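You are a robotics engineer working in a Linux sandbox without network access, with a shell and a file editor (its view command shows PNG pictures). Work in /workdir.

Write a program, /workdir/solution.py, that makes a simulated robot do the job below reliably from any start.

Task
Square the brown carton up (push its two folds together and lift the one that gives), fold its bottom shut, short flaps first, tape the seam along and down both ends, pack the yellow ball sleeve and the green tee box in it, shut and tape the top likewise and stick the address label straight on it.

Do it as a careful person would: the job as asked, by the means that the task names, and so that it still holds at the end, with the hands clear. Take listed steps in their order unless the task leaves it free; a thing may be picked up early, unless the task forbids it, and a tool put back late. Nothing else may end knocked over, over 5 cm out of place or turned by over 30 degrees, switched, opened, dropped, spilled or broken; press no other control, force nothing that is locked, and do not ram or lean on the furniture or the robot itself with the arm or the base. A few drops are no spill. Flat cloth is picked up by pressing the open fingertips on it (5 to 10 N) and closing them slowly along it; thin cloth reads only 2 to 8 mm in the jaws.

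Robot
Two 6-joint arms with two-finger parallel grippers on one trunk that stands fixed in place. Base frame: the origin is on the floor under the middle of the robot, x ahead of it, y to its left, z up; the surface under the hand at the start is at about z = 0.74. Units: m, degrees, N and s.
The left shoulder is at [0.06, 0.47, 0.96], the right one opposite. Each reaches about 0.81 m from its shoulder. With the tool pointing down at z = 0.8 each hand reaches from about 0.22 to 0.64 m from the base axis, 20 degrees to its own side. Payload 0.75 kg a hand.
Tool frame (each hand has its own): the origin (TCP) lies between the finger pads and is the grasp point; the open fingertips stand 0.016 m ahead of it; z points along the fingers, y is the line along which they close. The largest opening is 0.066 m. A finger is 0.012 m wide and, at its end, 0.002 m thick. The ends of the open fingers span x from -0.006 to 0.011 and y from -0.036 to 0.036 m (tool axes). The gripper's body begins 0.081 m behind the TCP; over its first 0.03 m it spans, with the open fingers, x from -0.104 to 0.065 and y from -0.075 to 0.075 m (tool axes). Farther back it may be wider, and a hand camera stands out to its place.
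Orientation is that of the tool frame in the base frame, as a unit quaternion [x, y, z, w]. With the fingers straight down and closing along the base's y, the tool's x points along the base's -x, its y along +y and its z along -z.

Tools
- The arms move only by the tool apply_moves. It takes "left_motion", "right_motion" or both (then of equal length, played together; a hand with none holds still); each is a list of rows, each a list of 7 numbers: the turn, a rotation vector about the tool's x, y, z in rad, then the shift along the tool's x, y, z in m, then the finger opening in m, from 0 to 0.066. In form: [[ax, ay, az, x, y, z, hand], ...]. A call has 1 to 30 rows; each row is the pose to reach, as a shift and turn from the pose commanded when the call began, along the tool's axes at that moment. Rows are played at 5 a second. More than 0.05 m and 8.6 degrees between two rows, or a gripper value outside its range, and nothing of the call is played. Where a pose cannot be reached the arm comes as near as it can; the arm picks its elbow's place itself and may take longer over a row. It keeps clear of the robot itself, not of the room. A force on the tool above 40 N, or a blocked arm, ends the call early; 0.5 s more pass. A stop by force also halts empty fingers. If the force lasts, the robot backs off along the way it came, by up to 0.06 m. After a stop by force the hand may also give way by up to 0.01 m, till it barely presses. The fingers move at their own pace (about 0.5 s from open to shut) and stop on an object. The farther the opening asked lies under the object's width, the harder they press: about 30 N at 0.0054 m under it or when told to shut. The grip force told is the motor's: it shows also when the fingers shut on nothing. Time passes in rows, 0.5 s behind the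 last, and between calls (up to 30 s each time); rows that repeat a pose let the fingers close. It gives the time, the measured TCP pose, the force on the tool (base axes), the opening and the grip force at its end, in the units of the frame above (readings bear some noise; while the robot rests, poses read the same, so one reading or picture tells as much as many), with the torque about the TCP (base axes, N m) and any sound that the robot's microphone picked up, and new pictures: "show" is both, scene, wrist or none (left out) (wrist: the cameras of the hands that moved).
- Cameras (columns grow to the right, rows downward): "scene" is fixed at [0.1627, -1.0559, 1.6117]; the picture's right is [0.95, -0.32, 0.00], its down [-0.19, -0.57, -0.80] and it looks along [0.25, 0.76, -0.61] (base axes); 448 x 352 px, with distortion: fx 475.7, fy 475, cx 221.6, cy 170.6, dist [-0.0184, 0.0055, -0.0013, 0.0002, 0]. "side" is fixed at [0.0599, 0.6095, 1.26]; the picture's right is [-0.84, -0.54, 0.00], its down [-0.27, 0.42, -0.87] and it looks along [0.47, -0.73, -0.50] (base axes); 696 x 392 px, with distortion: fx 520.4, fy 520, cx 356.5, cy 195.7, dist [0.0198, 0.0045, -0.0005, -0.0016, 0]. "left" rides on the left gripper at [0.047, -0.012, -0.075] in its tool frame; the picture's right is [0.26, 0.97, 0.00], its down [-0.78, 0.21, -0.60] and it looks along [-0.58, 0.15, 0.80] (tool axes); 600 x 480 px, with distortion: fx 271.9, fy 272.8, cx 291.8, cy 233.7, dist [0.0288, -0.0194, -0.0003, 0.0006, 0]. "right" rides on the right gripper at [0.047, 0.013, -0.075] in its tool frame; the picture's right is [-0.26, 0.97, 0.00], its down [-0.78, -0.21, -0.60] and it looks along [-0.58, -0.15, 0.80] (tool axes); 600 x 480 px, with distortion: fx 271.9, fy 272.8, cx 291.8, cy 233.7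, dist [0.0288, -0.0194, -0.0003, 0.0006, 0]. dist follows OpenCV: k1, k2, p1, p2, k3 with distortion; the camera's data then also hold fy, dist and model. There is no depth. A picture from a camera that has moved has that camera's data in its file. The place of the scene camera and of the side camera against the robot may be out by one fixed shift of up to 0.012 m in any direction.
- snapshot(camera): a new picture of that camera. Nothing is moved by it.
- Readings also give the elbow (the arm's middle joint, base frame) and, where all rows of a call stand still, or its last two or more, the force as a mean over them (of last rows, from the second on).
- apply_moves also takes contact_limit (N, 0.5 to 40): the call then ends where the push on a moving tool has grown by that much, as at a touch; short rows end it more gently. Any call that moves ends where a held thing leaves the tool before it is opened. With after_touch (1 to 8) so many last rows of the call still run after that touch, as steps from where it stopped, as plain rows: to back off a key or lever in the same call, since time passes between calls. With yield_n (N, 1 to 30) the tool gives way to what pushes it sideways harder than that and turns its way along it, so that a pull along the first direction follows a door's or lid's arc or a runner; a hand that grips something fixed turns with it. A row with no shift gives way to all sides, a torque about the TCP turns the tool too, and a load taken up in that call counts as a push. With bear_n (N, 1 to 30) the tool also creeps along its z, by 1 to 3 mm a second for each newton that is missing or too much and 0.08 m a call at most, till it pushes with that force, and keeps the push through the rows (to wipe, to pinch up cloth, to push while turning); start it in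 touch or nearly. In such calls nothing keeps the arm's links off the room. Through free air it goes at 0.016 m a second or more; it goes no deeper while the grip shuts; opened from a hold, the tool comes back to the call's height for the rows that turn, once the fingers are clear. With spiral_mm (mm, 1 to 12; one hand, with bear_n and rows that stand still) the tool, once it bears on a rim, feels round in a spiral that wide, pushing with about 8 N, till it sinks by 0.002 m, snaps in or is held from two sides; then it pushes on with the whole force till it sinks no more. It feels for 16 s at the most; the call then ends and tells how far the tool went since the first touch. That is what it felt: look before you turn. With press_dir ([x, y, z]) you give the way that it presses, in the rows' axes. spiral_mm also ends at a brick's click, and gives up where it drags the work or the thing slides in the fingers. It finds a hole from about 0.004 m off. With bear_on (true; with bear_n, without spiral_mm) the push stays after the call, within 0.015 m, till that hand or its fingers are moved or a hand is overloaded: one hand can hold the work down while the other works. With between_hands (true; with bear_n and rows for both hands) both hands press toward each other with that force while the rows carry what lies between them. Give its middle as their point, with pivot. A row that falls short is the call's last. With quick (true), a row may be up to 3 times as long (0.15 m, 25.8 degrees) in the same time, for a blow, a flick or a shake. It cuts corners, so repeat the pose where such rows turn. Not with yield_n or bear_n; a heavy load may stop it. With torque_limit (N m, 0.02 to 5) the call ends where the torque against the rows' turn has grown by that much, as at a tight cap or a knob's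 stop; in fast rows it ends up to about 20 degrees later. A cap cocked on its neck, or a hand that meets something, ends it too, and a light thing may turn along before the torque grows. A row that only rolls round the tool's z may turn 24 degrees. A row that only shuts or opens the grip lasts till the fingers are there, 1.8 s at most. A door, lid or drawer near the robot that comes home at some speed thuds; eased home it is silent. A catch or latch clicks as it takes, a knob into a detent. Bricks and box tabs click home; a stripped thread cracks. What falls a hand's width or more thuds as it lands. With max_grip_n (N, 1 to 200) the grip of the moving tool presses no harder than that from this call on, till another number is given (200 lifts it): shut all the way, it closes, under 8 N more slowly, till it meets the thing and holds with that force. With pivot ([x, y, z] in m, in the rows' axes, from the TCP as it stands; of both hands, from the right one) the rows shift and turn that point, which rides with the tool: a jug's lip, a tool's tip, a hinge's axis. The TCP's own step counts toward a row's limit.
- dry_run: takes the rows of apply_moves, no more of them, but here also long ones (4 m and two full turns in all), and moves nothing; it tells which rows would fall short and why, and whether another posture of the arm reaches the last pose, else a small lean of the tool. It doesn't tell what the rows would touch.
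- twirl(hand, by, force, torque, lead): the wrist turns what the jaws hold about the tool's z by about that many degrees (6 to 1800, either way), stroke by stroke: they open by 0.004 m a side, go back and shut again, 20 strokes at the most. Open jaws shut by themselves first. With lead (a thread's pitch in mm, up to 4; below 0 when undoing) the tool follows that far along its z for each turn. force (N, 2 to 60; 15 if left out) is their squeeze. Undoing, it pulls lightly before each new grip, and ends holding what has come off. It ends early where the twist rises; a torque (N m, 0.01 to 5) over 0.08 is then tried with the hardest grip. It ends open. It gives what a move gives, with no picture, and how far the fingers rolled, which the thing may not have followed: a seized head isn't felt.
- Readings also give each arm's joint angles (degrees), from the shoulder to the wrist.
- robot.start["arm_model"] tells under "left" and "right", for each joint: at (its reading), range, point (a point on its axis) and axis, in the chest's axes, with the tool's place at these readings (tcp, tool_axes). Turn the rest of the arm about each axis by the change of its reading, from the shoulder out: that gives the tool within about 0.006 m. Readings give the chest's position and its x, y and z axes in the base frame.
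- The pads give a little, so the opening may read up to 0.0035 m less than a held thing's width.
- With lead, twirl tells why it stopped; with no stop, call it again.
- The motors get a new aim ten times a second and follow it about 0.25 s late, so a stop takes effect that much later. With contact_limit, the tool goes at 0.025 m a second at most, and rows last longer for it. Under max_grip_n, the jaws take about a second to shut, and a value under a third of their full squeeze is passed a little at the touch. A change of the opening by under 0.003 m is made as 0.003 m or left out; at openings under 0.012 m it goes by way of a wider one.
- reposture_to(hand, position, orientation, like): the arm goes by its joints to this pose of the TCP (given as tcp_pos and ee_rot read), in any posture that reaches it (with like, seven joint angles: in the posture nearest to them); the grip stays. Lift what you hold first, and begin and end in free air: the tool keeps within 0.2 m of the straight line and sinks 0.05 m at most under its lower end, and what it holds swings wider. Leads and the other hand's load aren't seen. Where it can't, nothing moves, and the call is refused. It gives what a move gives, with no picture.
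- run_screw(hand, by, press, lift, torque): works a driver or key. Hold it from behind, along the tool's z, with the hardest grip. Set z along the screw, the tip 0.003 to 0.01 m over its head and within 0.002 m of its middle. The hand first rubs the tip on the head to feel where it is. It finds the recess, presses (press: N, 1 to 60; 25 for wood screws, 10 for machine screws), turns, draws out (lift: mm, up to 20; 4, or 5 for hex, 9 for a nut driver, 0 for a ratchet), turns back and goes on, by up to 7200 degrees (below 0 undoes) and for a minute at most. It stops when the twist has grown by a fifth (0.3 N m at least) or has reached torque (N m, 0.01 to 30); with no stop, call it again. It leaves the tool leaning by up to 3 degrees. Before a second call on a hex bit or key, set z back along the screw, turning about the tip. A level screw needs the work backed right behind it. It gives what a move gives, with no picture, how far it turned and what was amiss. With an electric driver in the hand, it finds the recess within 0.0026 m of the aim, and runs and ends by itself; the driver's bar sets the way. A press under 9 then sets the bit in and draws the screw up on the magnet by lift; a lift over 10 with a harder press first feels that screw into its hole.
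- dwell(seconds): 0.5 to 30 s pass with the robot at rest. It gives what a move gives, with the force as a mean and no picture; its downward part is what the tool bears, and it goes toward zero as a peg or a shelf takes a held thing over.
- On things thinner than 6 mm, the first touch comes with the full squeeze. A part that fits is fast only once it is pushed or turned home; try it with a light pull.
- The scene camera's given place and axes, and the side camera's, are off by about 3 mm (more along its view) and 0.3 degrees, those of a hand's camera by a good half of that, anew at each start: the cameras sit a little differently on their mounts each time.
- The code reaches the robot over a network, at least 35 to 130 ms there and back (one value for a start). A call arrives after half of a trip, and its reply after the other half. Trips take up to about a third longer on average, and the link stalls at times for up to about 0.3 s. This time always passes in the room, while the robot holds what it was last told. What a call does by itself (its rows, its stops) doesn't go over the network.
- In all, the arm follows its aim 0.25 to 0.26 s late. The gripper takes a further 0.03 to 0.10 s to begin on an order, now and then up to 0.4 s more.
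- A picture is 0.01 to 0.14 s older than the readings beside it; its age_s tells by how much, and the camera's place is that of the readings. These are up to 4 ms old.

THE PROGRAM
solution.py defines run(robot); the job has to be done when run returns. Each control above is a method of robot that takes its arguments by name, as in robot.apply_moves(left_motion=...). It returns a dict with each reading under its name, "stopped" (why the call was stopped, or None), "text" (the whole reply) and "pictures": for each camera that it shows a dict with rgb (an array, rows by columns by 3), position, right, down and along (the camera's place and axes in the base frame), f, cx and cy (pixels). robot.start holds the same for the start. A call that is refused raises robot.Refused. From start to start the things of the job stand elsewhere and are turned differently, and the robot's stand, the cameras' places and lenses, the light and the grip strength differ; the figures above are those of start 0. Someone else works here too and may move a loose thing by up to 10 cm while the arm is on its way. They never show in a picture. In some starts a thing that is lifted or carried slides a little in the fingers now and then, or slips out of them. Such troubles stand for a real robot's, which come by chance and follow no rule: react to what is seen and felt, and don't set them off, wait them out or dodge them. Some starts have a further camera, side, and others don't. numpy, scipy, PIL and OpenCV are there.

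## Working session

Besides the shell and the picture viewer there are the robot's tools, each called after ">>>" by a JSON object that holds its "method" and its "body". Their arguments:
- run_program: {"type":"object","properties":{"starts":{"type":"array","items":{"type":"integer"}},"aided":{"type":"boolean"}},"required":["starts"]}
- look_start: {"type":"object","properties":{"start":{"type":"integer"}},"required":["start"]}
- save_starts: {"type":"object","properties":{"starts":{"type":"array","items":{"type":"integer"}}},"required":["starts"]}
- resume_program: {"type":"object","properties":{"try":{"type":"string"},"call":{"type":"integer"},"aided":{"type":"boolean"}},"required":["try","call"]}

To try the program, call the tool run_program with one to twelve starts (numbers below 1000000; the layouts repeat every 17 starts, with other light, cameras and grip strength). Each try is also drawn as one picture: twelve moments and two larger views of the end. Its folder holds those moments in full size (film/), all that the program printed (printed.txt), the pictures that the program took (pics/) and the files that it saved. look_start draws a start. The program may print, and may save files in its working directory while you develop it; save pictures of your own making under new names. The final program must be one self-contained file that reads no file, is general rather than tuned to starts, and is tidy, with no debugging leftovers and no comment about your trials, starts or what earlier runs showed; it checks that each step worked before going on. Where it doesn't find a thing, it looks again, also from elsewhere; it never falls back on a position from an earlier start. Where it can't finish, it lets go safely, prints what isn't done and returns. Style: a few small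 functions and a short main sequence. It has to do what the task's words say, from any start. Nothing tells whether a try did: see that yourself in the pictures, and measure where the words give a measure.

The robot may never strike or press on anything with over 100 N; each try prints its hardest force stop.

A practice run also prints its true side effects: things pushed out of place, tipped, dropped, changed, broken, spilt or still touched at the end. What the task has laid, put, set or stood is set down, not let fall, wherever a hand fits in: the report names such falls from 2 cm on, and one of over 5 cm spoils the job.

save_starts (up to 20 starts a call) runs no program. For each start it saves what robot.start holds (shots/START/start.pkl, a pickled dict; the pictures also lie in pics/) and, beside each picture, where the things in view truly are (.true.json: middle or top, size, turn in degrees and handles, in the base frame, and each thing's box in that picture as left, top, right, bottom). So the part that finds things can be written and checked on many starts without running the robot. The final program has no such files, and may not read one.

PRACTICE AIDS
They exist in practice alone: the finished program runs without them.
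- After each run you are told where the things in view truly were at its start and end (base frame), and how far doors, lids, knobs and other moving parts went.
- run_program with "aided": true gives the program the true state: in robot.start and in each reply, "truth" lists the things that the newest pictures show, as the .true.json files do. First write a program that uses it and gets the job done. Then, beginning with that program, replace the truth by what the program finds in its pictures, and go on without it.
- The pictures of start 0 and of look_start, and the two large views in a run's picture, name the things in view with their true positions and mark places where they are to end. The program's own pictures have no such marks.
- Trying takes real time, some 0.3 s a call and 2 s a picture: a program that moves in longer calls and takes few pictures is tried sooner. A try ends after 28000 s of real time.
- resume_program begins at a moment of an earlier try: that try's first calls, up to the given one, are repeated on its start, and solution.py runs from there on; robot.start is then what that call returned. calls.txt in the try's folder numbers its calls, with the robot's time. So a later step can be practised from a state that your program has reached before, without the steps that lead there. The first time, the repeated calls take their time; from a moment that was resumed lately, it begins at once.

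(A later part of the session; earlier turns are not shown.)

```bash
cd /workdir/dev; cat kin.py mot.py
```

```text
from itertools import product

import numpy as np
import cv2
from scipy.spatial.transform import Rotation as Rot

SIDES = ("left", "right")
SIGN = {"left": -1.0, "right": 1.0}
SHOULDER = {"left": np.array([0.06, 0.47, 0.96]), "right": np.array([0.06, -0.47, 0.96])}
Q_LO = np.radians([-175, -104, 2, -175, -105, -175])
Q_HI = np.radians([175, 70, 178, 175, 126, 175])
TABLE = 0.74
X, Y, Z = np.eye(3)
OPEN = 0.066


def unit(v):
    v = np.asarray(v, float)
    return v / np.linalg.norm(v)


def rot(axis, deg):
    return Rot.from_rotvec(unit(axis) * np.radians(deg)).as_matrix()


def pose(p, R=np.eye(3)):
    T = np.eye(4)
    T[:3, :3], T[:3, 3] = R, p
    return T


def inv(T):
    return pose(-T[:3, :3].T @ T[:3, 3], T[:3, :3].T)


def at(T, p):
    return np.asarray(p, float) @ T[:3, :3].T + T[:3, 3]


def axes(z, x=None, y=None):
    z = unit(z)
    if y is None:
        y = np.cross(z, x)
    y = unit(y - z * np.dot(y, z))
    return np.column_stack([np.cross(y, z), y, z])


def rotvec(R):
    return Rot.from_matrix(R).as_rotvec()


def angle(A, B):
    return np.degrees(np.linalg.norm(rotvec(A[:3, :3].T @ B[:3, :3])))


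def blend(A, B, s):
    R = A[:3, :3] @ Rot.from_rotvec(s * rotvec(A[:3, :3].T @ B[:3, :3])).as_matrix()
    return pose((1 - s) * A[:3, 3] + s * B[:3, 3], R)


def rz(a):
    c, s = np.cos(a), np.sin(a)
    return np.array([[c, -s, 0], [s, c, 0], [0, 0, 1]])


def ry(a):
    c, s = np.cos(a), np.sin(a)
    return np.array([[c, 0, s], [0, 1, 0], [-s, 0, c]])


def fk(side, q, chain=False):
    s = SIGN[side]
    R = rz(s * q[0]) @ ry(q[1])
    elbow = SHOULDER[side] + R @ [0.0595, 0, 0.3]
    R = R @ ry(q[2])
    wrist = elbow + 0.3 * R[:, 2]
    R = R @ rz(s * q[3]) @ ry(q[4]) @ rz(s * q[5])
    T = pose(wrist + 0.2 * R[:, 2], R)
    return (T, elbow, wrist) if chain else T


def ik_all(side, T):
    s = SIGN[side]
    w = T[:3, 3] - 0.2 * T[:3, 2] - SHOULDER[side]
    upper, bend = np.hypot(0.0595, 0.3), np.arctan2(0.0595, 0.3)
    d = np.linalg.norm(w)
    c = (d * d - upper ** 2 - 0.09) / (0.6 * upper)
    if abs(c) > 1:
        return []
    g = np.arccos(c)
    q2 = np.arctan2(np.hypot(w[0], w[1]), w[2]) - np.arctan2(0.3 * np.sin(g), upper + 0.3 * c) - bend
    yaw, q3 = np.arctan2(w[1], w[0]), g + bend
    M = (rz(yaw) @ ry(q2 + q3)).T @ T[:3, :3]
    out = []
    for f in (1, -1):
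        q5 = f * np.arccos(np.clip(M[2, 2], -1, 1))
        q4, q6 = np.arctan2(f * M[1, 2], f * M[0, 2]), np.arctan2(f * M[2, 1], -f * M[2, 0])
        q = np.array([s * yaw, q2, q3, s * q4, q5, s * q6])
        if np.all(q >= Q_LO) and np.all(q <= Q_HI):
            out.append(q)
    return out


def ik(side, T, near):
    found = ik_all(side, T)
    return min(found, key=lambda q: np.abs(q - near).sum()) if found else None


class Failed(Exception):
    """A step that did not work out."""


def moved(T, d):
    return pose(T[:3, 3] + d, T[:3, :3])


def tool(tip, z, x=None, y=None):
    """The tool pose with its fingertips at `tip`."""
    R = axes(z, x, y)
    return pose(tip - 0.016 * R[:, 2], R)


def tilt(d, deg):
    """Straight down, leaning by so many degrees toward the level direction d."""
    return unit(d) * np.sin(np.radians(deg)) - Z * np.cos(np.radians(deg))


def heading(deg):
    return np.array([np.cos(np.radians(deg)), np.sin(np.radians(deg)), 0])


def bearing(v):
    return np.degrees(np.arctan2(v[1], v[0]))


def steps(A, goals, step=0.025, turn=6.0):
    out = []
    for B in goals:
        n = int(np.ceil(max(np.linalg.norm((A - B)[:3, 3]) / step, angle(A, B) / turn, 1)))
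        out += [blend(A, B, (k + 1) / n) for k in range(n)]
        A = B
    return out


def joint_lag(side, q, way, load, push):
    """How far each joint rests from its command: last moved that `way`, carrying `load` kg, pushing with that force."""
    def work(q):
        T, elbow, wrist = fk(side, q, True)
        weight = 9.8 * (1.1 * elbow[2] + 0.9 * wrist[2] + 0.9 * (T[2, 3] - 0.09 * T[2, 2]))
        return np.array([weight, T[:3, 3] @ (push + 9.8 * load * Z)])
    own, outer = np.array([work(q) - work(q + 1e-4 * u) for u in np.eye(6)]).T / 1e-4
    friction = [0.1, 0.12, 0.2, 0.22, 0.22, 0.2] + np.abs(own) * [0, 0.06, 0.055, 0, 0, 0]
    return np.radians(own * [0, 0.106, 0.105, 0.5, 0.33, 0] + outer * [0.72, 0.17, 0.17, 0.55, 0.4, 0.5] - way * friction)


def block(lo, hi):
    return pose((np.array(lo) + hi) / 2), np.abs(np.array(hi) - lo) / 2


def carried(T, boxes):
    return [(T @ B, half) for B, half in boxes]


def gap(these, those):
    """How far apart two lists of boxes are at least; below 0 where they overlap."""
    (A, ha), (B, hb) = ([np.array(part) for part in zip(*boxes)] for boxes in (these, those))
    t = np.einsum("aij,abi->abj", A[:, :3, :3], B[None, :, :3, 3] - A[:, None, :3, 3])
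    a, b = np.nonzero(np.linalg.norm(np.maximum(np.abs(t) - ha[:, None], 0), axis=2) - np.linalg.norm(hb, axis=1) < 0.1)
    R = np.einsum("nij,nik->nkj", A[a, :3, :3], B[b, :3, :3])
    ways = np.concatenate([np.broadcast_to(np.eye(3), R.shape), R, *[np.cross(e, R) for e in np.eye(3)]], 1)
    ways = ways / (np.linalg.norm(ways, axis=2, keepdims=True) + 1e-9)
    apart = np.abs(ways @ t[a, b, :, None]) - np.abs(ways) @ ha[a, :, None] - np.abs(ways @ R.transpose(0, 2, 1)) @ hb[b, :, None]
    return np.where(np.abs(ways).max(2) > 0.5, apart[..., 0], -1).max(1).min(initial=0.1)


BODY = [block([-0.022, -0.075, -0.072], [0.022, 0.075, -0.1]), block([0.022, -0.03, -0.073], [0.065, 0.03, -0.1]),
        block([-0.115, -0.035, -0.09], [-0.04, 0.035, -0.137]), block([-0.03, -0.03, -0.1], [0.03, 0.03, -0.22])]


def fingers(width):
    return [block([-x, s * width / 2, z0], [x, s * (width / 2 + y), z1]) for s in (1, -1)
            for x, y, z0, z1 in ((0.01, 0.006, 0.016, -0.005), (0.018, 0.015, -0.005, -0.03), (0.026, 0.024, -0.03, -0.072))]


def limbs(side, q):
    """The forearm and the upper arm, as boxes."""
    _, elbow, wrist = fk(side, q, True)
    return [(pose((a + b) / 2, axes(b - a, y=np.cross(b - a, Z + 1e-3 * X))), np.array([0.03, 0.03, np.linalg.norm(b - a) / 2 + 0.02]))
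            for a, b in ((elbow, wrist), (SHOULDER[side], elbow))]


def travelled(a, b):
    """How far a part of the arm may move between two sets of joint angles."""
    return np.abs(b - a) @ [0.6, 0.6, 0.45, 0.22, 0.22, 0.15]


def postures(side, path):
    """The ways in which an arm can follow a path: how awkward each is, and its joint angles."""
    poses = steps(path[0], path[1:], 0.025, 10)
    for first in ik_all(side, path[0]):
        qs = [first]
        for T in poses:
            qs.append(ik(side, T, qs[-1]))
            if qs[-1] is None or np.abs(qs[-1] - qs[-2]).max() > 0.8:
                break
        else:
            qs = np.array(qs)
            room = np.minimum(qs - Q_LO, Q_HI - qs).min(0) - [0, 0, 0.2, 0, 0, 0]
            if room.min() > 0.1:
                tight = np.maximum(0.35 - np.r_[room, np.abs(qs[:, 4]).min()], 0)
                yield 20 * tight @ tight + 0.03 * np.abs(qs[:, [3, 5]]).max(0).sum(), qs


class Arm:
    """One arm. Poses are true ones; `offset` is what its joint readings lack."""

    def __init__(self, rig, side):
        self.rig, self.side = rig, side
        self.offset, self.mount, self.load, self.cargo = np.zeros(6), np.eye(4), 0.0, []
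        self.way, self.push, self.pushed = np.zeros(6), np.zeros(3), np.zeros(3)
        self.sent = self.read
        self.goal = self.q
        self.grip = OPEN if self.width > 0.06 else 0.0

    def reading(self, name):
        return self.rig.last[f"{self.side}_{name}"]

    read = property(lambda self: pose(self.reading("tcp_pos"), Rot.from_quat(self.reading("ee_rot")).as_matrix()))
    q = property(lambda self: np.radians(np.delete(self.reading("joint angles"), 2)) + self.offset)
    tcp = property(lambda self: fk(self.side, self.q) @ inv(fk(self.side, self.q - self.offset)) @ self.read)
    aim = property(lambda self: fk(self.side, self.goal))
    width = property(lambda self: self.reading("width"))
    force = property(lambda self: np.array(self.reading("wrist_force")))

    def joints(self, path, q=None):
        q, out = self.goal if q is None else q, []
        for T in path:
            q = ik(self.side, T, q)
            if q is None:
                raise Failed(f"the {self.side} hand cannot reach {T[:3, 3].round(3)}")
            out.append(q)
        return out

    def commands(self, qs):
        """The poses to ask for, so that the arm gets to these joint angles in spite of sag and friction."""
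        out, way, q0 = [], self.way, self.goal
            way = np.clip(way + (q - q0) / 0.003, -1, 1)
            push = self.pushed + (self.push - self.pushed) * (k + 1) / len(qs)
            out.append((q, way, fk(self.side, q - self.offset - joint_lag(self.side, q, way, self.load, push))))
            q0 = q
        return out

    def move(self, *goals, grip=None, step=0.025, turn=6.0, **options):
        grips = None if grip is None else {self: grip}
        return self.rig.play({self: self.joints(steps(self.aim, goals, step, turn))}, grips, **options)

    def shift(self, d, **options):
        return self.move(moved(self.aim, d), **options)

    def touch(self, d, limit=5.0):
        return self.shift(d, step=0.005, contact_limit=limit)

    def jaws(self, width, **options):
        return self.rig.play({self: [self.goal] * 2}, {self: width}, **options)

    def repose(self, q):
        way = np.sign(q - self.goal)
        T = fk(self.side, q - self.offset - joint_lag(self.side, q, way, self.load, self.push))
        try:
            self.rig.last = self.rig.robot.reposture_to(
                hand=self.side, position=T[:3, 3].tolist(), orientation=Rot.from_matrix(T[:3, :3]).as_quat().tolist(),
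                like=np.insert(np.degrees(q - self.offset), 2, 0).tolist())
            self.sent, self.goal, self.way, self.pushed = T, q, way, self.push
        except self.rig.robot.Refused:
            print("refused", np.degrees(self.goal).round(), np.degrees(q).round())
            if np.abs(q - self.goal).max() < 0.1:
                raise Failed(f"the {self.side} arm finds no way")
            self.repose((self.goal + q) / 2)
            self.repose(q)

    def shape(self, q=None):
        q = self.goal if q is None else q
        return carried(fk(self.side, q), BODY + fingers(self.width) + self.cargo) + limbs(self.side, q)

    def obstacles(self, without=()):
        other = self.rig.arms[self.side == "left"]
        return [box for name, boxes in self.rig.world.items() if name not in without for box in boxes] + other.shape()

    def room(self, qs, boxes, whole=False):
        """How near the arm comes to the boxes; the fingers and what they hold count only if `whole`."""
        hand = BODY + (fingers(self.width) + self.cargo if whole else [])
        return gap([box for q in qs for box in carried(fk(self.side, q), hand) + limbs(self.side, q)[:1]], boxes)

    def choose(self, make, options, boxes=None, penalty=lambda *option: 0.0, margin=0.012):
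        """The option whose path, make(*option), is easiest and clearest; gives it with its first joint angles."""
        boxes = self.obstacles() if boxes is None else boxes
        found = [(cost + penalty(*o), o, qs) for o in options for cost, qs in postures(self.side, make(*o))]
        best = np.inf, None, None, None
        for cost, option, qs in sorted(found, key=lambda f: f[0]):
            if cost >= best[0]:
                break
            room = self.room(qs, boxes)
            cost += 2 * (max(margin - room, 0) / margin) ** 2
            if cost < best[0]:
                best = cost, option, qs[0], room
        if best[1] is None:
            raise Failed(f"the {self.side} hand cannot reach {make(*options[0])[-1][:3, 3].round(3)}")
        print("choose", self.side, np.round(best[1], 3), "cost %.2f room %.0f" % (best[0], best[3] * 1000), np.degrees(best[2]).round())
        return best[1], best[2]

    def route(self, q):
        """Joint angles to pass on the way to q, round whatever is in the way."""
        boxes, rng = self.obstacles(), np.random.default_rng(0)
        ends = [(end, self.room([end], boxes, True) - 0.002) for end in (self.goal, q)]

        def clear(a, b):
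            gone, way = 0.0, travelled(a, b) + 1e-9
            while True:
                p = a + (b - a) * min(gone / way, 1)
                room = self.room([p], boxes, True)
                if room < min(0.03, *[first + 0.07 * travelled(p, end) for end, first in ends]):
                    return False
                if gone >= way:
                    return True
                gone += max(0.025, room)

        trees = [[self.goal]], [[q]]
        for trial in range(3000):
            grown, other = trees[trial % 2], trees[1 - trial % 2]
            path = grown[rng.integers(len(grown))]
            if trial:
                step = rng.uniform(0.1, 0.9) * (rng.normal(size=6) * [0.5, 0.3, 0.3, 0.7, 0.7, 0.7] - [0, 0.3, 0.1, 0, 0, 0])
                via = np.clip(path[-1] + step, Q_LO + [0, 0.9, 0.3, 0.1, 0.1, 0.1], Q_HI - [0, 0.1, 0.5, 0.1, 0.1, 0.1])
                if not clear(via, path[-1]):
                    continue
                path = path + [via]
                grown.append(path)
            rest = min(other, key=lambda p: travelled(p[-1], path[-1]))
            if clear(path[-1], rest[-1]):
                path, short = (path + rest[::-1])[::1 - 2 * (trial % 2)], [self.goal]
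                while len(path) > 1:
                    path = path[next(k for k in range(len(path) - 1, 0, -1) if k == 1 or clear(path[0], path[k])):]
                    short.append(path[0])
                print("travel", self.side, trial, len(short), np.round([e[1] for e in ends], 3))
                return short
        raise Failed(f"the {self.side} arm finds no free way")

    def travel(self, q):
        route = self.route(q)
        for a, b in zip(route, route[1:]):
            n = int(np.abs(b - a).max() / 1.3) + 1
            for k in range(n):
                self.repose(a + (b - a) * (k + 1) / n)

    def press(self, force, T):
        """Press on what lies at T with this force, wherever along the force it turns out to be; gives that offset."""
        self.push, way, offset = force, unit(force), np.zeros(3)
        for _ in range(6):
            self.move(*[moved(T, offset)] * 2, step=0.005)
            sunk = (self.tcp - self.aim)[:3, 3] @ way
            offset = offset + sunk * way
            if abs(sunk) < 0.0015:
                break
        return offset

    def begin(self, make, options=((),), **rules):
        """Go to the start of the best of the paths; gives its option."""
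        option, q = self.choose(make, list(options), **rules)
        self.travel(q)
        return option

    def look(self):
        view = View(self.rig.picture(self.side), self.read, self.width)
        view.T, view.tcp = self.tcp @ inv(self.read) @ view.T @ self.mount, self.tcp
        return view


class Rig:
    def __init__(self, robot):
        self.robot, self.last = robot, robot.start
        self.world = {"table": [block([0, -2, 0], [2, 2, TABLE])], "stand": [block([-0.3, -0.6, 0], [0.19, 0.6, 0.83])]}
        self.arms = self.left, self.right = Arm(self, "left"), Arm(self, "right")

    def picture(self, camera):
        self.shot = self.robot.snapshot(camera=camera)
        return self.shot["pictures"][camera]

    def play(self, paths, grips=None, **options):
        """Play joint paths (arm: list of joint angles) together; gives the reason of a stop, or None."""
        n = max(map(len, paths.values()))
        plan = {arm: arm.commands(list(qs) + [qs[-1]] * (n - len(qs))) for arm, qs in paths.items()}
        widths = {arm: np.broadcast_to((grips or {}).get(arm, arm.grip), n) for arm in paths}
        rows = {arm: [] for arm in paths}
        for i in range(n):
            before = {arm: rows[arm][-1][2] if rows[arm] else arm.sent for arm in paths}
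            parts = max(len(steps(before[arm], [plan[arm][i][2]], 0.048, 8.3)) for arm in paths)
            for arm in paths:
                q, way, T = plan[arm][i]
                rows[arm] += [(q, way, blend(before[arm], T, (k + 1) / parts), widths[arm][i]) for k in range(parts)]
        for i in range(0, len(next(iter(rows.values()))), 30):
            motion = {}
            for arm in paths:
                deltas = [(inv(arm.sent) @ T, w) for _, _, T, w in rows[arm][i:i + 30]]
                motion[arm.side + "_motion"] = [np.r_[rotvec(D[:3, :3]), D[:3, 3], w].tolist() for D, w in deltas]
            self.last = self.robot.apply_moves(**motion, **options)
            why = stopped = self.last["stopped"]
            short = [key.split()[0] for key in self.last if "out of reach" in key]
            for arm in paths:
                arm.goal, arm.way, arm.sent, arm.grip = rows[arm][i:i + 30][-1]
                arm.pushed = arm.push
                if stopped:
                    arm.goal, arm.way, arm.push, arm.pushed = arm.q, np.zeros(6), np.zeros(3), np.zeros(3)
                    arm.sent = arm.commands([arm.q])[0][2] if "row's line" in stopped else arm.read
                if arm.side in short:
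                    print("SHORT", arm.side, self.last["text"][-500:])
                    arm.goal, why = arm.q, "out of reach"
                    arm.repose(arm.goal)
            if why:
                print("STOP", why[:100])
                return why

    def heard(self, sound):
        return any(sound in line for line in self.last["text"].splitlines() if line.startswith("heard"))

    def both(self, *pairs, step=0.025, turn=6.0, grips=None, **options):
        """Move the hands together through pairs of poses (left, right)."""
        paths = [self.left.aim], [self.right.aim]
        for pair in pairs:
            n = max(len(steps(path[-1], [T], step, turn)) for path, T in zip(paths, pair))
            for path, T in zip(paths, pair):
                path += [blend(path[-1], T, (k + 1) / n) for k in range(n)]
        return self.play({arm: arm.joints(path[1:]) for arm, path in zip(self.arms, paths)}, grips, **options)


CAM = {s: pose([0.047, 0.0125 * SIGN[s], -0.075],
               axes([-0.58, -0.15 * SIGN[s], 0.80], x=[-0.26 * SIGN[s], 0.97, 0])) for s in SIDES}
```

```bash
cd /workdir/dev; cat vis.py box.py aid.py
```

```text
class View:
    """A picture with its camera; `pivot` is the point that a hand camera's pose error turns about."""

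    def __init__(self, pic, tcp=None, width=OPEN):
        self.rgb = np.asarray(pic["rgb"])
        self.T = pose(pic["position"], axes(pic["along"], x=pic["right"]))
        self.f = np.array([pic["f"], pic.get("fy", pic["f"])])
        self.c = np.array([pic["cx"], pic["cy"]])
        self.dist = np.array(pic.get("dist", np.zeros(5)), float)
        self.tcp = tcp
        self.free = np.ones(self.rgb.shape[:2], np.uint8)
        if tcp is not None:
            for sign in (1, -1):
                uv = self.project(at(tcp, finger_hull(sign, width)))
                cv2.fillConvexPoly(self.free, cv2.convexHull(uv.astype(np.int32)), 0)
            self.free = cv2.erode(self.free, np.ones((13, 13), np.uint8))
        im = cv2.GaussianBlur(self.rgb.astype(np.float32), (0, 0), 0.9) + 6
        self.log = np.log(im)
        self.warm = self.log[..., 0] - self.log[..., 2]
        self.light = np.log(im.mean(-1))

    def camera(self, err=None):
        if err is None:
            return self.T
        p = (self.T if self.tcp is None else self.tcp)[:3, 3]
        R = Rot.from_rotvec(err[:3]).as_matrix()
        return pose(p - R @ p + err[3:], R) @ self.T

    def project(self, P, T=None):
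        d = at(inv(self.T if T is None else T), P)
        z = np.maximum(d[..., 2], 0.004)
        x, y = d[..., 0] / z, d[..., 1] / z
        r2 = np.minimum(x * x + y * y, 2.2)
        k1, k2, p1, p2, _ = self.dist
        g = 1 + k1 * r2 + k2 * r2 * r2
        u, v = x * g + 2 * p1 * x * y + p2 * (r2 + 2 * x * x), y * g + p1 * (r2 + 2 * y * y) + 2 * p2 * x * y
        return np.stack([u, v], -1) * self.f + self.c

    def rays(self, uv, T=None):
        K = np.array([[self.f[0], 0, self.c[0]], [0, self.f[1], self.c[1]], [0, 0, 1]])
        n = cv2.undistortPoints(np.asarray(uv, float).reshape(-1, 1, 2), K, self.dist)[:, 0]
        return np.column_stack([n, np.ones(len(n))]) @ (self.T if T is None else T)[:3, :3].T

    def on_plane(self, uv, z):
        d = self.rays(uv)
        return self.T[:3, 3] + d * ((z - self.T[2, 3]) / np.minimum(d[:, 2], -1e-3))[:, None]


def finger_hull(sign, width):
    section = [(0.016, -0.006, 0.009, 0.003), (-0.05, -0.028, 0.028, 0.026), (-0.07, -0.028, 0.028, 0.026)]
    return np.array([[x, sign * (width / 2 + y), z] for z, x0, x1, t in section for x in (x0, x1) for y in (0, t)])


def sample(image, uv, border=0):
    uv = np.asarray(uv, np.float32)
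    flat = uv.reshape(-1, uv.shape[-2] if uv.ndim > 2 else 1, 2)
    out = cv2.remap(image, flat[..., 0], flat[..., 1], cv2.INTER_LINEAR, borderValue=border)
    return out.reshape(uv.shape[:-1] + image.shape[2:])


def first_hit(boxes, origin, dirs):
    """How far along each ray the nearest of the boxes (pose, half sizes) lies; inf where there is none."""
    best = np.full(len(dirs), np.inf)
    for T, half in boxes:
        o, d = at(inv(T), origin), dirs @ T[:3, :3]
        d = np.where(np.abs(d) < 1e-9, 1e-9, d)
        a, b = (-np.asarray(half) - o) / d, (np.asarray(half) - o) / d
        near, far = np.minimum(a, b).max(1), np.maximum(a, b).min(1)
        best = np.where((near < far) & (near > 0), np.minimum(best, near), best)
    return best


def edge_points(boxes, spacing):
    owner, local, along = [], [], []
    for i, (_, half) in enumerate(boxes):
        for k in range(3):
            n = int(2 * half[k] / spacing)
            for a, b in ((1, 1), (1, -1), (-1, 1), (-1, -1)) if n > 1 else ():
                p = np.zeros((n, 3))
                p[:, k], p[:, (k + 1) % 3], p[:, (k + 2) % 3] = (2 * np.arange(n) + 1) / n - 1, a, b
                local.append(p)
                along.append(np.tile(np.eye(3)[k], (n, 1)))
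                owner += [i] * n
    return np.array(owner), np.vstack(local), np.vstack(along)


def place(boxes, owner, local):
    Ts, halves = np.array([b[0] for b in boxes])[owner], np.array([b[1] for b in boxes])[owner]
    return np.einsum("nij,nj->ni", Ts[:, :3, :3], local * halves) + Ts[:, :3, 3]


def outline(view, cam, boxes, spacing, hide=()):
    """Sample points on the outline of the boxes in a picture, with their outward normals."""
    owner, local, along = edge_points(boxes, spacing)
    P = place(boxes, owner, local)
    uv = view.project(P, cam)
    t = view.project(place(boxes, owner, local + 0.01 * along), cam) - uv
    n = np.column_stack([t[:, 1], -t[:, 0]]) / (np.linalg.norm(t, axis=1)[:, None] + 1e-9)
    ok = (sample(view.free, uv) > 0) & (at(inv(cam), P)[:, 2] > 0.02)
    if not ok.any():
        return owner[ok], local[ok], uv[ok], n[ok]
    owner, local, uv, n, P = owner[ok], local[ok], uv[ok], n[ok], P[ok]
    plus, minus = (np.isfinite(first_hit(boxes, cam[:3, 3], view.rays(uv + k * n, cam))) for k in (0.4, -0.4))
    n = np.where(plus[:, None], -n, n)
    ok = (plus != minus) & ~np.isfinite(first_hit(boxes, cam[:3, 3], view.rays(uv + 4 * n, cam)))
    ok &= first_hit(hide, cam[:3, 3], P - cam[:3, 3]) > 1
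    return owner[ok], local[ok], uv[ok], n[ok]


def seek_edges(view, image, uv, n, reach, least):
    """Along each normal, where the image falls most clearly; gives the offsets and which of them count."""
    steps = np.arange(-reach - 2, reach + 2.1)
    line = uv[:, None] + steps[None, :, None] * n[:, None]
    side = np.column_stack([n[:, 1], -n[:, 0]])[:, None]
    v = sum(sample(image, line + k * side) for k in (-1.5, 0, 1.5)) / 3
    seen = sample(view.free, line) > 0
    g = (v[:, :-2] - v[:, 2:]) * (seen[:, :-2] & seen[:, 2:])
    k = 1 + np.argmax((np.minimum(g, 3 * least) + 0.3 * g)[:, 1:-1] * np.exp(-0.5 * (steps[2:-2] / reach) ** 2), 1)
    rows = np.arange(len(k))
    for _ in range(2):
        k = np.clip(k + (g[rows, k + 1] > g[rows, k]) - (g[rows, k - 1] > g[rows, k]) * 1, 1, g.shape[1] - 2)
    a, b, c = g[rows, k - 1], g[rows, k], g[rows, k + 1]
    return steps[k + 1] + np.clip(0.5 * (c - a) / np.maximum(2 * b - a - c, 1e-6), -0.5, 0.5), b > least


def fit(model, x0, spread, views, feature, errs=None, reaches=(24, 16, 10, 6, 4, 3, 3), spacing=0.006, least=0.04, hide=()):
    """Fit model(x), a list of boxes, to its outline in the views; each view's own pose error is fitted along."""
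    m = len(x0)
    errs = errs or [np.r_[[0.05] * 3, [0.004] * 3] if v.tcp is not None else np.r_[[0.004] * 3, [0.006] * 3] for v in views]
    start, spread = np.r_[x0, np.zeros(6 * len(views))], np.r_[spread, np.concatenate(errs)]
    x = start.copy()
    for reach in reaches:
        found, total = [], 0
        for i, v in enumerate(views):
            owner, local, uv, n = outline(v, v.camera(x[m + 6 * i:m + 6 * i + 6]), model(x[:m]), spacing, hide)
            total += len(uv)
            if len(uv):
                d, ok = seek_edges(v, feature(v), uv, n, reach, least)
                found.append((i, owner[ok], local[ok], (uv + d[:, None] * n)[ok], n[ok]))

        def misses(x):
            boxes = model(x[:m])
            return np.concatenate([np.zeros(0)] + [
                ((views[i].project(place(boxes, o, l), views[i].camera(x[m + 6 * i:m + 6 * i + 6])) - uv) * n).sum(1)
                for i, o, l, uv, n in found if len(o)])

        for _ in range(3):
            e = misses(x)
            J = np.column_stack([(misses(x + 1e-2 * spread * u) - e) / 1e-2 for u in np.eye(len(x))])
            w = 0.25 / (1 + (e / max(0.8, reach / 4)) ** 2) ** 2
            H = J.T @ (w[:, None] * J) + np.eye(len(x))
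            x = x - spread * np.linalg.solve(H, J.T @ (w * e) + (x - start) / spread)
    good = int((np.abs(misses(x)) < 1.5).sum())
    return x[:m], x[m:].reshape(-1, 6), good, total


LENGTH, WIDTH, HEIGHT, FLAP, CARD = 0.21, 0.15, 0.101, 0.0755, 0.003


class Carton:
    """T lies at its middle, x along the seam, z to the upper flaps. Its sides are 0 and 1 (+x, -x), 2 and 3 (+y, -y)."""

    def __init__(self, T, skew=90.0, upper=(0, 0, 0, 0), lower=(0, 0, 0, 0)):
        self.T, self.skew, self.upper, self.lower = T, skew, list(upper), list(lower)

    def wall(self, side):
        """A frame at the middle of a wall's inner face: x along it, y inward."""
        e = heading(self.skew)
        p, d = ((LENGTH / 2 * X, e), (-LENGTH / 2 * X, -e), (WIDTH / 2 * e, -X), (-WIDTH / 2 * e, X))[side]
        return self.T @ pose(p, axes(Z, x=d))

    def hinge(self, side, fold=0.0, up=1):
        """A flap's frame: x along its crease, z along the flap to its end, y to its inner side."""
        return self.wall(side) @ pose(up * (HEIGHT / 2 - 0.004 * (side < 2)) * Z, rot(Y, 90 - 90 * up) @ rot(X, -fold))

    def boxes(self, without=None):
        out = []
        for side, half in enumerate((WIDTH / 2, WIDTH / 2, LENGTH / 2, LENGTH / 2)):
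            out += carried(self.wall(side), [block([-half, -CARD, -HEIGHT / 2], [half, 0, HEIGHT / 2])])
            flap = [block([0.004 * (side < 2) - half, -CARD, 0], [half - 0.004 * (side < 2), 0, FLAP])]
            out += carried(self.hinge(side, self.lower[side], -1), flap)
            if side != without:
                out += carried(self.hinge(side, self.upper[side]), flap)
        return out


LOG = open("log.txt", "w")
np.set_printoptions(suppress=True, linewidth=200)
KNOWN = {13: ([0.78, 0.81, -0.69, -0.96, -2.52, 4.66], [-0.61, 0.43, -0.93, 1.72, 1.03, -1.19])}


def print(*a):
    import builtins
    builtins.print(*a, file=LOG, flush=True)


def known(r, k):
    for arm, o in zip((r.left, r.right), KNOWN[k]):
        arm.offset = np.radians(o); arm.goal = arm.q


def truth(r, name):
    for src in (getattr(r, "shot", {}), r.last, r.robot.start):
        for t in src.get("truth", []):
            if t["name"] == name:
                return t


def tcarton(r):
    """Box frame (x along the front wall to the left fold, y front to back, z bottom to top), if square."""
    d = {t["name"][13:]: t for t in r.last["truth"] if t["name"].startswith("brown carton")}
    H = -unit(next((d[n + " wall"]["axis"] for n in ("right", "back", "left") if n + " wall" in d), None) or
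              next(Z * (d[""]["centre"][2] - t["centre"][2]) * (1 if "top" in n else -1) for n, t in d.items() if "flap" in n))
    L = -heading(d['']['yaw'])
    R = axes(H, x=L)
    return pose(np.array(d[""]["centre"]) + 0.0765 * R[:, 1], R)


def tstate(r, tag=""):
    d = {t["name"]: t for t in r.last.get("truth", [])}
    a = lambda n: "%4s" % (round(d["brown carton " + n]["now"], 1 if "wall" in n else None) if "brown carton " + n in d else "-")
    c = d.get("brown carton", {})
    print(tag, "t=%.0f" % r.last["time"], "walls", a("right wall"), a("left wall"),
          "| bot LRFB", *[a(w + " bottom flap") for w in ("left", "right", "front", "back")],
          "| top", *[a(w + " top flap") for w in ("left", "right", "front", "back")], c.get("centre"), c.get("yaw"), c.get("tilt"))


def rep(a, tag=""):
    T, C = a.tcp, a.aim
    print(tag, a.side[0], "pos", T[:3, 3].round(3), "err", ((T - C)[:3, 3] * 1000).round(0),
          np.degrees(rotvec(T[:3, :3] @ C[:3, :3].T)).round(0), "F", a.force.round(0), "w", a.width, "q", np.degrees(a.q).round(0))


DATA = []
_play = Rig.play


def _logged(self, paths, grips=None, **o):
    why = _play(self, paths, grips, **o)
    if not why and "bear_n" not in o:
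        for a in paths:
            DATA.append(dict(side=a.side, qc=ik(a.side, a.sent, a.q), q=a.q - a.offset, F=a.force, M=np.array(a.reading("ft_torque")), way=a.way, load=a.load))
        import pickle; pickle.dump(DATA, open("data.pkl", "wb"))
    return why


Rig.play = _logged


_init = Rig.__init__


def _saved(self, robot):
    import pickle
    if type(robot).__name__ != "R":
        open("begin.txt", "w").write(repr({k: v for k, v in robot.start.items() if k != "pictures"}))
    _init(self, robot)


Rig.__init__ = _saved


def tworld(r):
    for src in (r.robot.start, r.last, getattr(r, "shot", {})):
        for t in src.get("truth", []):
            if t["name"] in ("yellow ball sleeve", "green tee box", "label feeder", "red tape gun", "address label"):
                r.world[t["name"]] = [(pose(t["centre"], rot(Z, t["yaw"])), np.array(t["size"]) / 2)]
    r.world["leaflet"] = [block([0.76, -0.5, 0.74], [0.95, 0.3, 1.005])]


def tstand(r):
    """The standing carton's frame (x to the left, z up), its skew, and its upper and lower flaps."""
    look(r); B = tcarton(r); th = wall(r)
    d = {t["name"][13:]: t for t in r.last["truth"] if t["name"].startswith("brown carton")}
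    c = at(B, [-0.075 / np.tan(np.radians(th)) * np.sin(np.radians(th)), -0.075 + 0.075 * np.sin(np.radians(th)), 0])
    up = np.sign(B[2, 2]); sx = np.sign(B[1, 0])
    C = pose(c, axes(up * B[:3, 2], x=sx * B[:3, 0]))
    sy = np.sign(C[:3, 1] @ B[:3, 1])
    skew = 180 - th if sx * sy > 0 else th
    names = ["left", "right"][::int(sx)] + ["back", "front"][::int(sy)]
    ang = lambda w: [d.get(f"{n} {w} flap", {}).get("now", 0) for n in names]
    upper, lower = (ang("top"), ang("bottom"))[::int(up)]
    box = Carton(C, skew, upper, lower)
    tworld(r); r.world["carton"] = box.boxes()
    return box


def again(r, box):
    return box if type(r.robot).__name__ == "R" else tstand(r)


def quiet(f):
    return lambda r, *a: a[-1] if type(r.robot).__name__ == "R" else f(r, *a)
```

```bash
cd /workdir/dev; cat hack.py standup.py fold.py
```

```text
SEEN = {}


def park(r, name, to):
    a = r.left
    r.picture('scene'); t = truth(r, name)
    d = heading(t["yaw"])
    c = np.array(t["centre"])
    if d @ (c - SHOULDER[a.side]) < 0: d = -d
    for k in (0, 10, 20, 30):
        T = pose([c[0], c[1], 0.762], axes(tilt(c * [1, 1, 0] - SHOULDER[a.side] * [1, 1, 0], k), x=-d))
        T = pose([c[0], c[1], 0.762], axes(tilt(d, k), x=-d))
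        q = ik(a.side, moved(T, 0.1 * Z), a.q)
        if q is not None and q[2] > 0.5: break
    a.goto(moved(T, 0.1 * Z)); a.move(T, grip=OPEN); rep(a)
    a.jaws(0, max_grip_n=15); rep(a); a.shift(0.1 * Z)
    T2 = pose([to[0], to[1], T[2, 3] + 0.002], T[:3, :3])
    a.move(moved(T2, 0.1 * Z)); a.move(T2); a.jaws(OPEN, max_grip_n=200); a.shift(0.12 * Z)


def drag(r, d):
    a = r.right
    B = tcarton(r)
    T = tool(at(B, [-0.075, -0.065, 0]), -Z, x=-X)
    a.goto(moved(T, 0.1 * Z)); a.move(moved(T, 0.01 * Z)); a.move(moved(T, -0.002 * Z), step=0.005); rep(a, "press")
    a.shift(d, step=0.01, bear_n=10); print(r.last["text"].splitlines()[-2:]); rep(a, "dragged"); a.shift(0.1 * Z); tstate(r)


def look(r, tag=""):
    r.picture("side"); SEEN.update({t["name"]: t for t in r.last.get("truth", []) + r.shot["truth"]}); r.last["truth"] = list(SEEN.values())
    if not any(n + " wall" in k for k in SEEN for n in ("left", "right")):
        r.picture("scene"); SEEN.update({t["name"]: t for t in r.shot["truth"]}); r.last["truth"] = list(SEEN.values())
    tstate(r, tag)


def wall(r):
    return [t["now"] for t in r.last["truth"] if t["name"] in ("brown carton left wall", "brown carton right wall")][0] if any(t["name"] in ("brown carton left wall", "brown carton right wall") for t in r.last["truth"]) else 90.0


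def stop_left(r, B):
    L, H = B[:3, 0], B[:3, 2]
    return tool(at(B, [0.105, -0.075, 0]) + 0.001 * L - 0.003 * Z, tilt(-L, 45), H)


def fold_at(B, th):
    t = np.radians(th)
    return at(B, [-0.105 - 0.15 * np.cos(t), -0.075 + 0.15 * np.sin(t), 0])


def open_up(r):
    le, ri = r.left, r.right
    look(r); B = tcarton(r)
    L = B[:3, 0]
    TL = stop_left(r, B)
    TR = lambda th: tool(fold_at(B, th) - 0.005 * L + 0.001 * Z, tilt(L, 38), -L)
    le.goto(moved(TL, 0.12 * Z)); ri.goto(moved(TR(0), 0.12 * Z)); le.jaws(0)
    r.both((moved(TL, 0.02 * Z + 0.012 * L), moved(TR(0), 0.02 * Z - 0.012 * L)))
    r.both((moved(TL, 0.012 * L), moved(TR(0), -0.012 * L)), step=0.005)
    r.both((TL, TR(0)), step=0.005)
    le.push, ri.push = -22 * L, 22 * L
    r.play({le: [le.goal] * 5, ri: [ri.goal] * 5}); tstate(r); rep(le); rep(ri)
    ri.move(*[TR(th) for th in (3, 6, 10, 20)], step=0.005); tstate(r, 20); rep(ri)
    for th, f in ((40, 12), (60, 10), (75, 10), (88, 6)):
        d = unit(at(B, [0.105, -0.075, 0]) - fold_at(B, th) - 0.05 * Z)
        le.push, ri.push = -f * L * (d @ L), f * d
        r.both((TL, TR(th)), step=0.01); tstate(r, th)
    rep(le); rep(ri)
    B = tcarton(r); L, H = B[:3, 0], B[:3, 2]
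    le.push, ri.push = np.zeros(3), 2 * L - 11 * Z
    r.play({le: [le.goal] * 3, ri: [ri.goal] * 3}); tstate(r, "held"); rep(ri)
    le.shift(0.02 * L + 0.01 * Z, step=0.005)
    top = tool(fold_at(B, wall(r)) + 0.16 * L + 0.003 * Z, tilt(-L, 35), L)
    le.shift(0.03 * L + 0.1 * Z); le.goto(moved(top, 0.06 * Z + 0.03 * L)); le.jaws(OPEN); le.move(moved(top, 0.012 * Z))
    le.push = -10 * Z; le.move(moved(top, 0.003 * Z), step=0.003); tstate(r, "left on top"); rep(le)
    ri.push = np.zeros(3); ri.shift(0.015 * Z, step=0.005); tstate(r, "right off")


def bend(r, top, hold, first=False):
    le, ri = r.left, r.right
    B = tcarton(r); th0 = wall(r)
    L, H = B[:3, 0], B[:3, 2]
    TR = lambda th: tool(fold_at(B, th) + 0.04 * L + 0.005 * Z, tilt(L, 20), -L)
    ri.move(moved(TR(th0), 0.012 * Z))
    ri.push = -10 * Z; ri.move(TR(th0), step=0.003); tstate(r, "right on top"); rep(ri)
    if first:
        le.push = np.zeros(3); le.shift(0.02 * Z, step=0.005); le.shift(0.15 * L + 0.06 * Z); tstate(r, "left off")
    for th in list(range(int(th0) + 10, top, 10)) + [top]:
        ri.push = 1 * L - (10 if th < 105 else 6 if th < 115 else 3) * Z
        ri.move(TR(th), step=0.01); tstate(r, th)
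    rep(ri); r.picture("side")
    if hold: robot_wait(r, hold)
    ri.push = np.zeros(3)
    ri.move(*[TR(th) for th in range(top, 79, -5)], step=0.01); tstate(r, "back")
    ri.shift(0.03 * Z); look(r, "released")


def robot_wait(r, s):
    r.last = r.robot.dwell(seconds=s)


def flip(r, B, goal, th=90.0):
    """Take the carton at B by its end walls and set it down at goal."""
    le, ri = r.arms
    u = unit(B[2, :3] + goal[2, :3])
    flip_x = 1.0 if B[1, 0] > 0 else -1.0
    g = np.radians(30)
    G = [tool(s * 0.1110 * X, -s * X * np.cos(g) - u * np.sin(g), -u) for s in (flip_x, -flip_x)]
    hold = lambda T, out=0.0: [T @ moved(Gk, s * out * X) for Gk, s in zip(G, (flip_x, -flip_x))]
    sh = moved(B, -0.075 / np.tan(np.radians(th)) * B[:3, 0])
    high = [pose(np.r_[T[:2, 3], 0.93], T[:3, :3]) for T in (sh, goal)]
    path = [moved(sh, 0.08 * Z), sh] + high + [goal]
    for k, arm in enumerate(r.arms):
        arm.goto(hold(path[0], 0.04)[k], *[hold(T)[k] for T in steps(path[0], path[1:], 0.1, 15)]); arm.jaws(OPEN)
    r.both(hold(sh, 0.04)); r.both(hold(sh, 0.003), step=0.01)
    d = flip_x * B[:3, 0]
    le.push, ri.push = -9 * d, 9 * d
    r.both(hold(sh, 0.001), hold(sh, 0.0), hold(sh, 0.0)); rep(le); rep(ri); tstate(r, "gripped")
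    for T in steps(sh, [high[0]], 0.03):
        r.both(hold(T), step=0.015); tstate(r, "lift"); rep(le); rep(ri); r.picture("side")
    for T in steps(high[0], [high[1]], 0.05, 15):
        r.both(hold(T)); tstate(r, "turn"); rep(le); rep(ri)
    pass; tstate(r, "turned"); rep(le); rep(ri); r.picture("side")
    r.both(hold(moved(goal, 0.002 * Z)), step=0.01); tstate(r, "down")
    le.push = ri.push = np.zeros(3)
    r.both(hold(moved(goal, 0.002 * Z), 0.03), step=0.005); r.both(hold(moved(goal, 0.15 * Z), 0.06)); look(r, "let go")


def stand(x, y, up=-1, flaps=True, yaw=90):
    return pose([x, y, TABLE + (0.1257 if flaps else 0.0535)], axes(up * Z, x=heading(yaw)))


def best_goto(arm, make):
    """make(k) gives a path for k = +-1; go to the start of the easier one."""
    cs = [posture(arm.side, make(k))[0] for k in (1, -1)]
    k = 1 if cs[0] <= cs[1] else -1
    arm.goto(*make(k))
    return k


def stand_up(r, B, th, goal):
    a = r.right
    edge = np.array([-0.15 / np.tan(np.radians(th)), 0.15 * np.sin(np.radians(th)) - 0.0735, -0.1255])
    def hand(T, pitch, depth=0.028, psi=20, k=1):
        z = rot(X, pitch) @ rot(Y, psi) @ Z
        return T @ tool(edge + depth * z, z, y=k * rot(X, pitch) @ Y)
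    up = lambda T, h: pose(np.r_[T[:2, 3], h], T[:3, :3])
    best = None
    for k in (1, -1):
        path = [hand(B, 15, -0.04, k=k), hand(B, 15, k=k), hand(up(blend(B, goal, 0.4), 0.93), 0, k=k), hand(up(goal, 0.91), 0, k=k), hand(goal, 0, k=k)]
        c, q = posture(a.side, path); print(k, c, q is not None and np.degrees(q).round())
        if best is None or c < best[0]: best = c, path
    path = best[1]
    a.goto(moved(path[0], 0.06 * Z), *path); a.jaws(0.04); a.move(path[0]); r.picture("right"); a.move(path[1], step=0.015); rep(a); look(r, "at flap")
    a.jaws(0); rep(a); look(r, "gripped")
    for T in path[2:]:
        a.move(T, step=0.012, turn=4); rep(a); look(r); print(tcarton(r).round(3)[:3])
    a.jaws(0.03); a.shift(0.06 * Z); look(r, "let go"); print(tcarton(r).round(3)[:3])




HOME = np.radians([15, -5, 90, 0, 85, 0])


def around(arm, box, side=None):
    return arm.obstacles(["carton"]) + box.boxes(side)


def on_top_edge(x, lean, k, back=0.0, depth=0.028):
    """The tool's pose in a flap's frame, its jaws over the flap's end."""
    z = rot(Y, lean) @ -Z
    return tool(np.array([x, -CARD / 2, FLAP - depth]) - back * z, z, y=k * Y)


def on_side_edge(end, lean, k, back=0.0, radius=0.06, depth=0.023):
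    """The tool's pose in a long flap's frame, its jaws over the flap's side edge."""
    z = rot(Y, end * lean) @ -Z
    return tool(np.array([end * (LENGTH / 2 - depth), -CARD / 2, radius]) - back * z, z, y=k * Y)


def grip_flap(arm, T):
    arm.jaws(0.035)
    arm.move(T, step=0.015)
    arm.jaws(0)
    if arm.width < 0.001:
        raise Failed("a flap was missed")


def let_go(arm, back=0.06, width=0.035):
    arm.jaws(width)
    arm.move(arm.aim @ pose(-back * Z), step=0.015)


def crease(r, box, side):
    """Break a short flap's crease by bending it in the jaws; it then keeps the walls from racking."""
    arm, first = r.arms[side], box.upper[side]
    bent = lambda x, lean, k, to, folds: [moved(box.hinge(side, a), 0.002 * Z) @ on_top_edge(x, lean, k) for a in folds]
    make = lambda *o: [box.hinge(side, first) @ on_top_edge(*o[:3], 0.06), *bent(*o, np.linspace(first, o[3], 4))]
    o = arm.begin(make, product((-0.035, 0, 0.035), (-30, -15, 0, 15, 30), (1, -1), (42, 48)), boxes=around(arm, box, side),
                  penalty=lambda x, lean, k, to: (lean / 90) ** 2 - to / 25 + 3, margin=0.012)
    grip_flap(arm, box.hinge(side, first) @ on_top_edge(*o[:3]))
    arm.move(*bent(*o, np.linspace(first, o[3], 12)), *bent(*o, np.linspace(o[3], 20, 5)))
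    box.upper[side] = 20
    let_go(arm); tstate(r, "creased")
    r.world["carton"] = box.boxes()


def hold(r, arm, box, goal):
    """Take the near long flap and slide the carton to the goal."""
    x = 0.07 * SIGN[arm.side]
    G = lambda *o: inv(box.T) @ box.hinge(2, box.upper[2]) @ on_top_edge(x, *o)
    o = arm.begin(lambda *o: [box.T @ G(*o, 0.06), box.T @ G(*o), goal @ G(*o)], product(SIGN[arm.side] * np.array([15, 30, 45]), (1, -1)),
                  penalty=lambda lean, k: ((abs(lean) - 35) / 60) ** 2)
    grip_flap(arm, box.T @ G(*o))
    arm.move(moved(goal @ G(*o), 0.002 * Z), step=0.01)
    arm.move(goal @ G(*o))
    box.T = goal
    r.world["carton"] = box.boxes()


def push_short(r, box, side, to, radius=0.056):
    """Push a short flap over with the shut fingertips, close to the wall that is held; gives the way back."""
    arm, near, first = r.arms[side], 1 - 2 * side, box.upper[side]

    def path(o, folds, off=0.0):
        sway, lean, k = o
        z = rot(Y, sway) @ tilt(Y, lean)
        return [box.hinge(side) @ tool(rot(X, -a) @ np.array([0.042 * near, -CARD - 0.002 - off, radius]), z, x=k * X) for a in folds]

    o = arm.begin(lambda *o: path(o, [first], 0.045) + path(o, np.linspace(first, to, 5)),
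                  product((-30, -15, 0, 15, 30), (15, 30), (1, -1)), boxes=around(arm, box, side))
    arm.jaws(0)
    arm.move(*path(o, [first], 0.008))
    arm.move(*path(o, np.linspace(first, to, 28)), step=0.005); look(r, "pushed")
    box.upper[side] = 90
    r.world["carton"] = box.boxes()
    return path(o, np.linspace(to, 50, 8)) + path(o, [40], 0.04)


def pinch_short(r, box, side, depth=0.026):
    """Pinch a short flap toward its wall, so that it stays down."""
    arm, near = r.arms[side], 1 - 2 * side
    hand = lambda x, sway, k, y, z: box.hinge(side) @ tool(np.array([-near * x, y, z]), rot(Y, near * sway) @ -Z, x=k * X)
    make = lambda *o: [hand(*o, 0.018, 0.07), hand(*o, 0.018, -depth), hand(*o, 0.0, -depth)]
    o = arm.begin(make, product((0.015, 0.03, 0.04, 0.05), (10, 20, 30), (1, -1)), boxes=around(arm, box, side), margin=0.02)
    above, wide, narrow = make(*o)
    arm.jaws(OPEN)
    arm.move(wide, step=0.008); tstate(r, "down"); rep(arm)
    arm.move(*[blend(wide, narrow, s) for s in (0.25, 0.5, 0.75)], grip=[0.055, 0.045, 0.035])
    arm.move(narrow, narrow, grip=0.009); tstate(r, "pinch"); print(arm.width)
    arm.move(*[blend(narrow, wide, s) for s in (0.5, 1, 1)], grip=[0.04, 0.055, 0.055])
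    arm.move(above)
    box.upper[side] = 90
    r.world["carton"] = box.boxes()
    look(r, "short done")


def crease_long(r, box, side, bend=78, goal=None):
    """The right hand takes a long flap by its side edge and bends it over; it keeps hold."""
    arm, first, end = r.right, box.upper[side], 1 if side == 2 else -1
    bent = lambda o, folds: [box.hinge(side, a) @ on_side_edge(end, *o) for a in folds]
    o = arm.begin(lambda *o: [box.hinge(side, first) @ on_side_edge(end, *o, 0.06), *bent(o, np.linspace(first, bend, 4))],
                  product((60, 75, 90, 105), (1, -1)), boxes=around(arm, box, side), penalty=lambda lean, k: ((lean - 90) / 60) ** 2)
    grip_flap(arm, bent(o, [first])[0]); tstate(r, "gripped")
    if goal is not None:
        box.T = goal
        arm.move(*bent(o, [first]), step=0.01)
    arm.move(*bent(o, np.linspace(first, bend, 16))); look(r, "bent"); rep(arm)
    box.upper[side] = bend - 5
    r.world["carton"] = box.boxes()
    return lambda to: bent(o, np.linspace(bend, to, 6))


def shut(r, box, station):
    le, ri = r.arms
    crease(r, box, 1)
    box = again(r, box)
    hold(r, le, box, station)
    ri.move(*push_short(r, box, 1, 110), step=0.01)
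    box.upper[1] = 56
    pinch_short(r, box, 1)
    hold(r, ri, box, station)
    let_go(le)
    back = push_short(r, box, 0, 99)
    let_go(ri); look(r, "left holds short")
    ri.move(*crease_long(r, box, 3)(35)); let_go(ri)
    box.upper[3] = 30
    le.move(*back, step=0.01); look(r, "left off"); le.travel(HOME)
    box = again(r, box)
    ri.move(*crease_long(r, box, 2, goal=station)(62)); box.upper[2] = 60
    box = again(r, box)
    hand = lambda lean, k, y, z: box.T @ tool(np.array([0.065, y, HEIGHT / 2 + z]), tilt(-X, lean), y=k * Y)
    make = lambda *o: [hand(*o, y, z) for y, z in ((-0.027, 0.1), (-0.027, 0.058), (-0.004, 0.047), (0.002, 0.028), (0, 0.003))]
    o = le.begin(make, product((30, 40, 45), (1, -1)), boxes=around(le, box), penalty=lambda lean, k: 1 - lean / 100)
    path = make(*o)
    le.jaws(OPEN)
    le.move(*path[1:3], step=0.008); tstate(r, "over")
    le.push = -6 * Z
    le.move(path[3], step=0.004); look(r, "half"); rep(le)
    let_go(ri, width=0.025); tstate(r, "right off")
    le.push = -16 * Z
    le.move(path[4], step=0.004); look(r, "pressed"); rep(le)
    box.upper[2:] = 90, 90
    r.world["carton"] = box.boxes()
```

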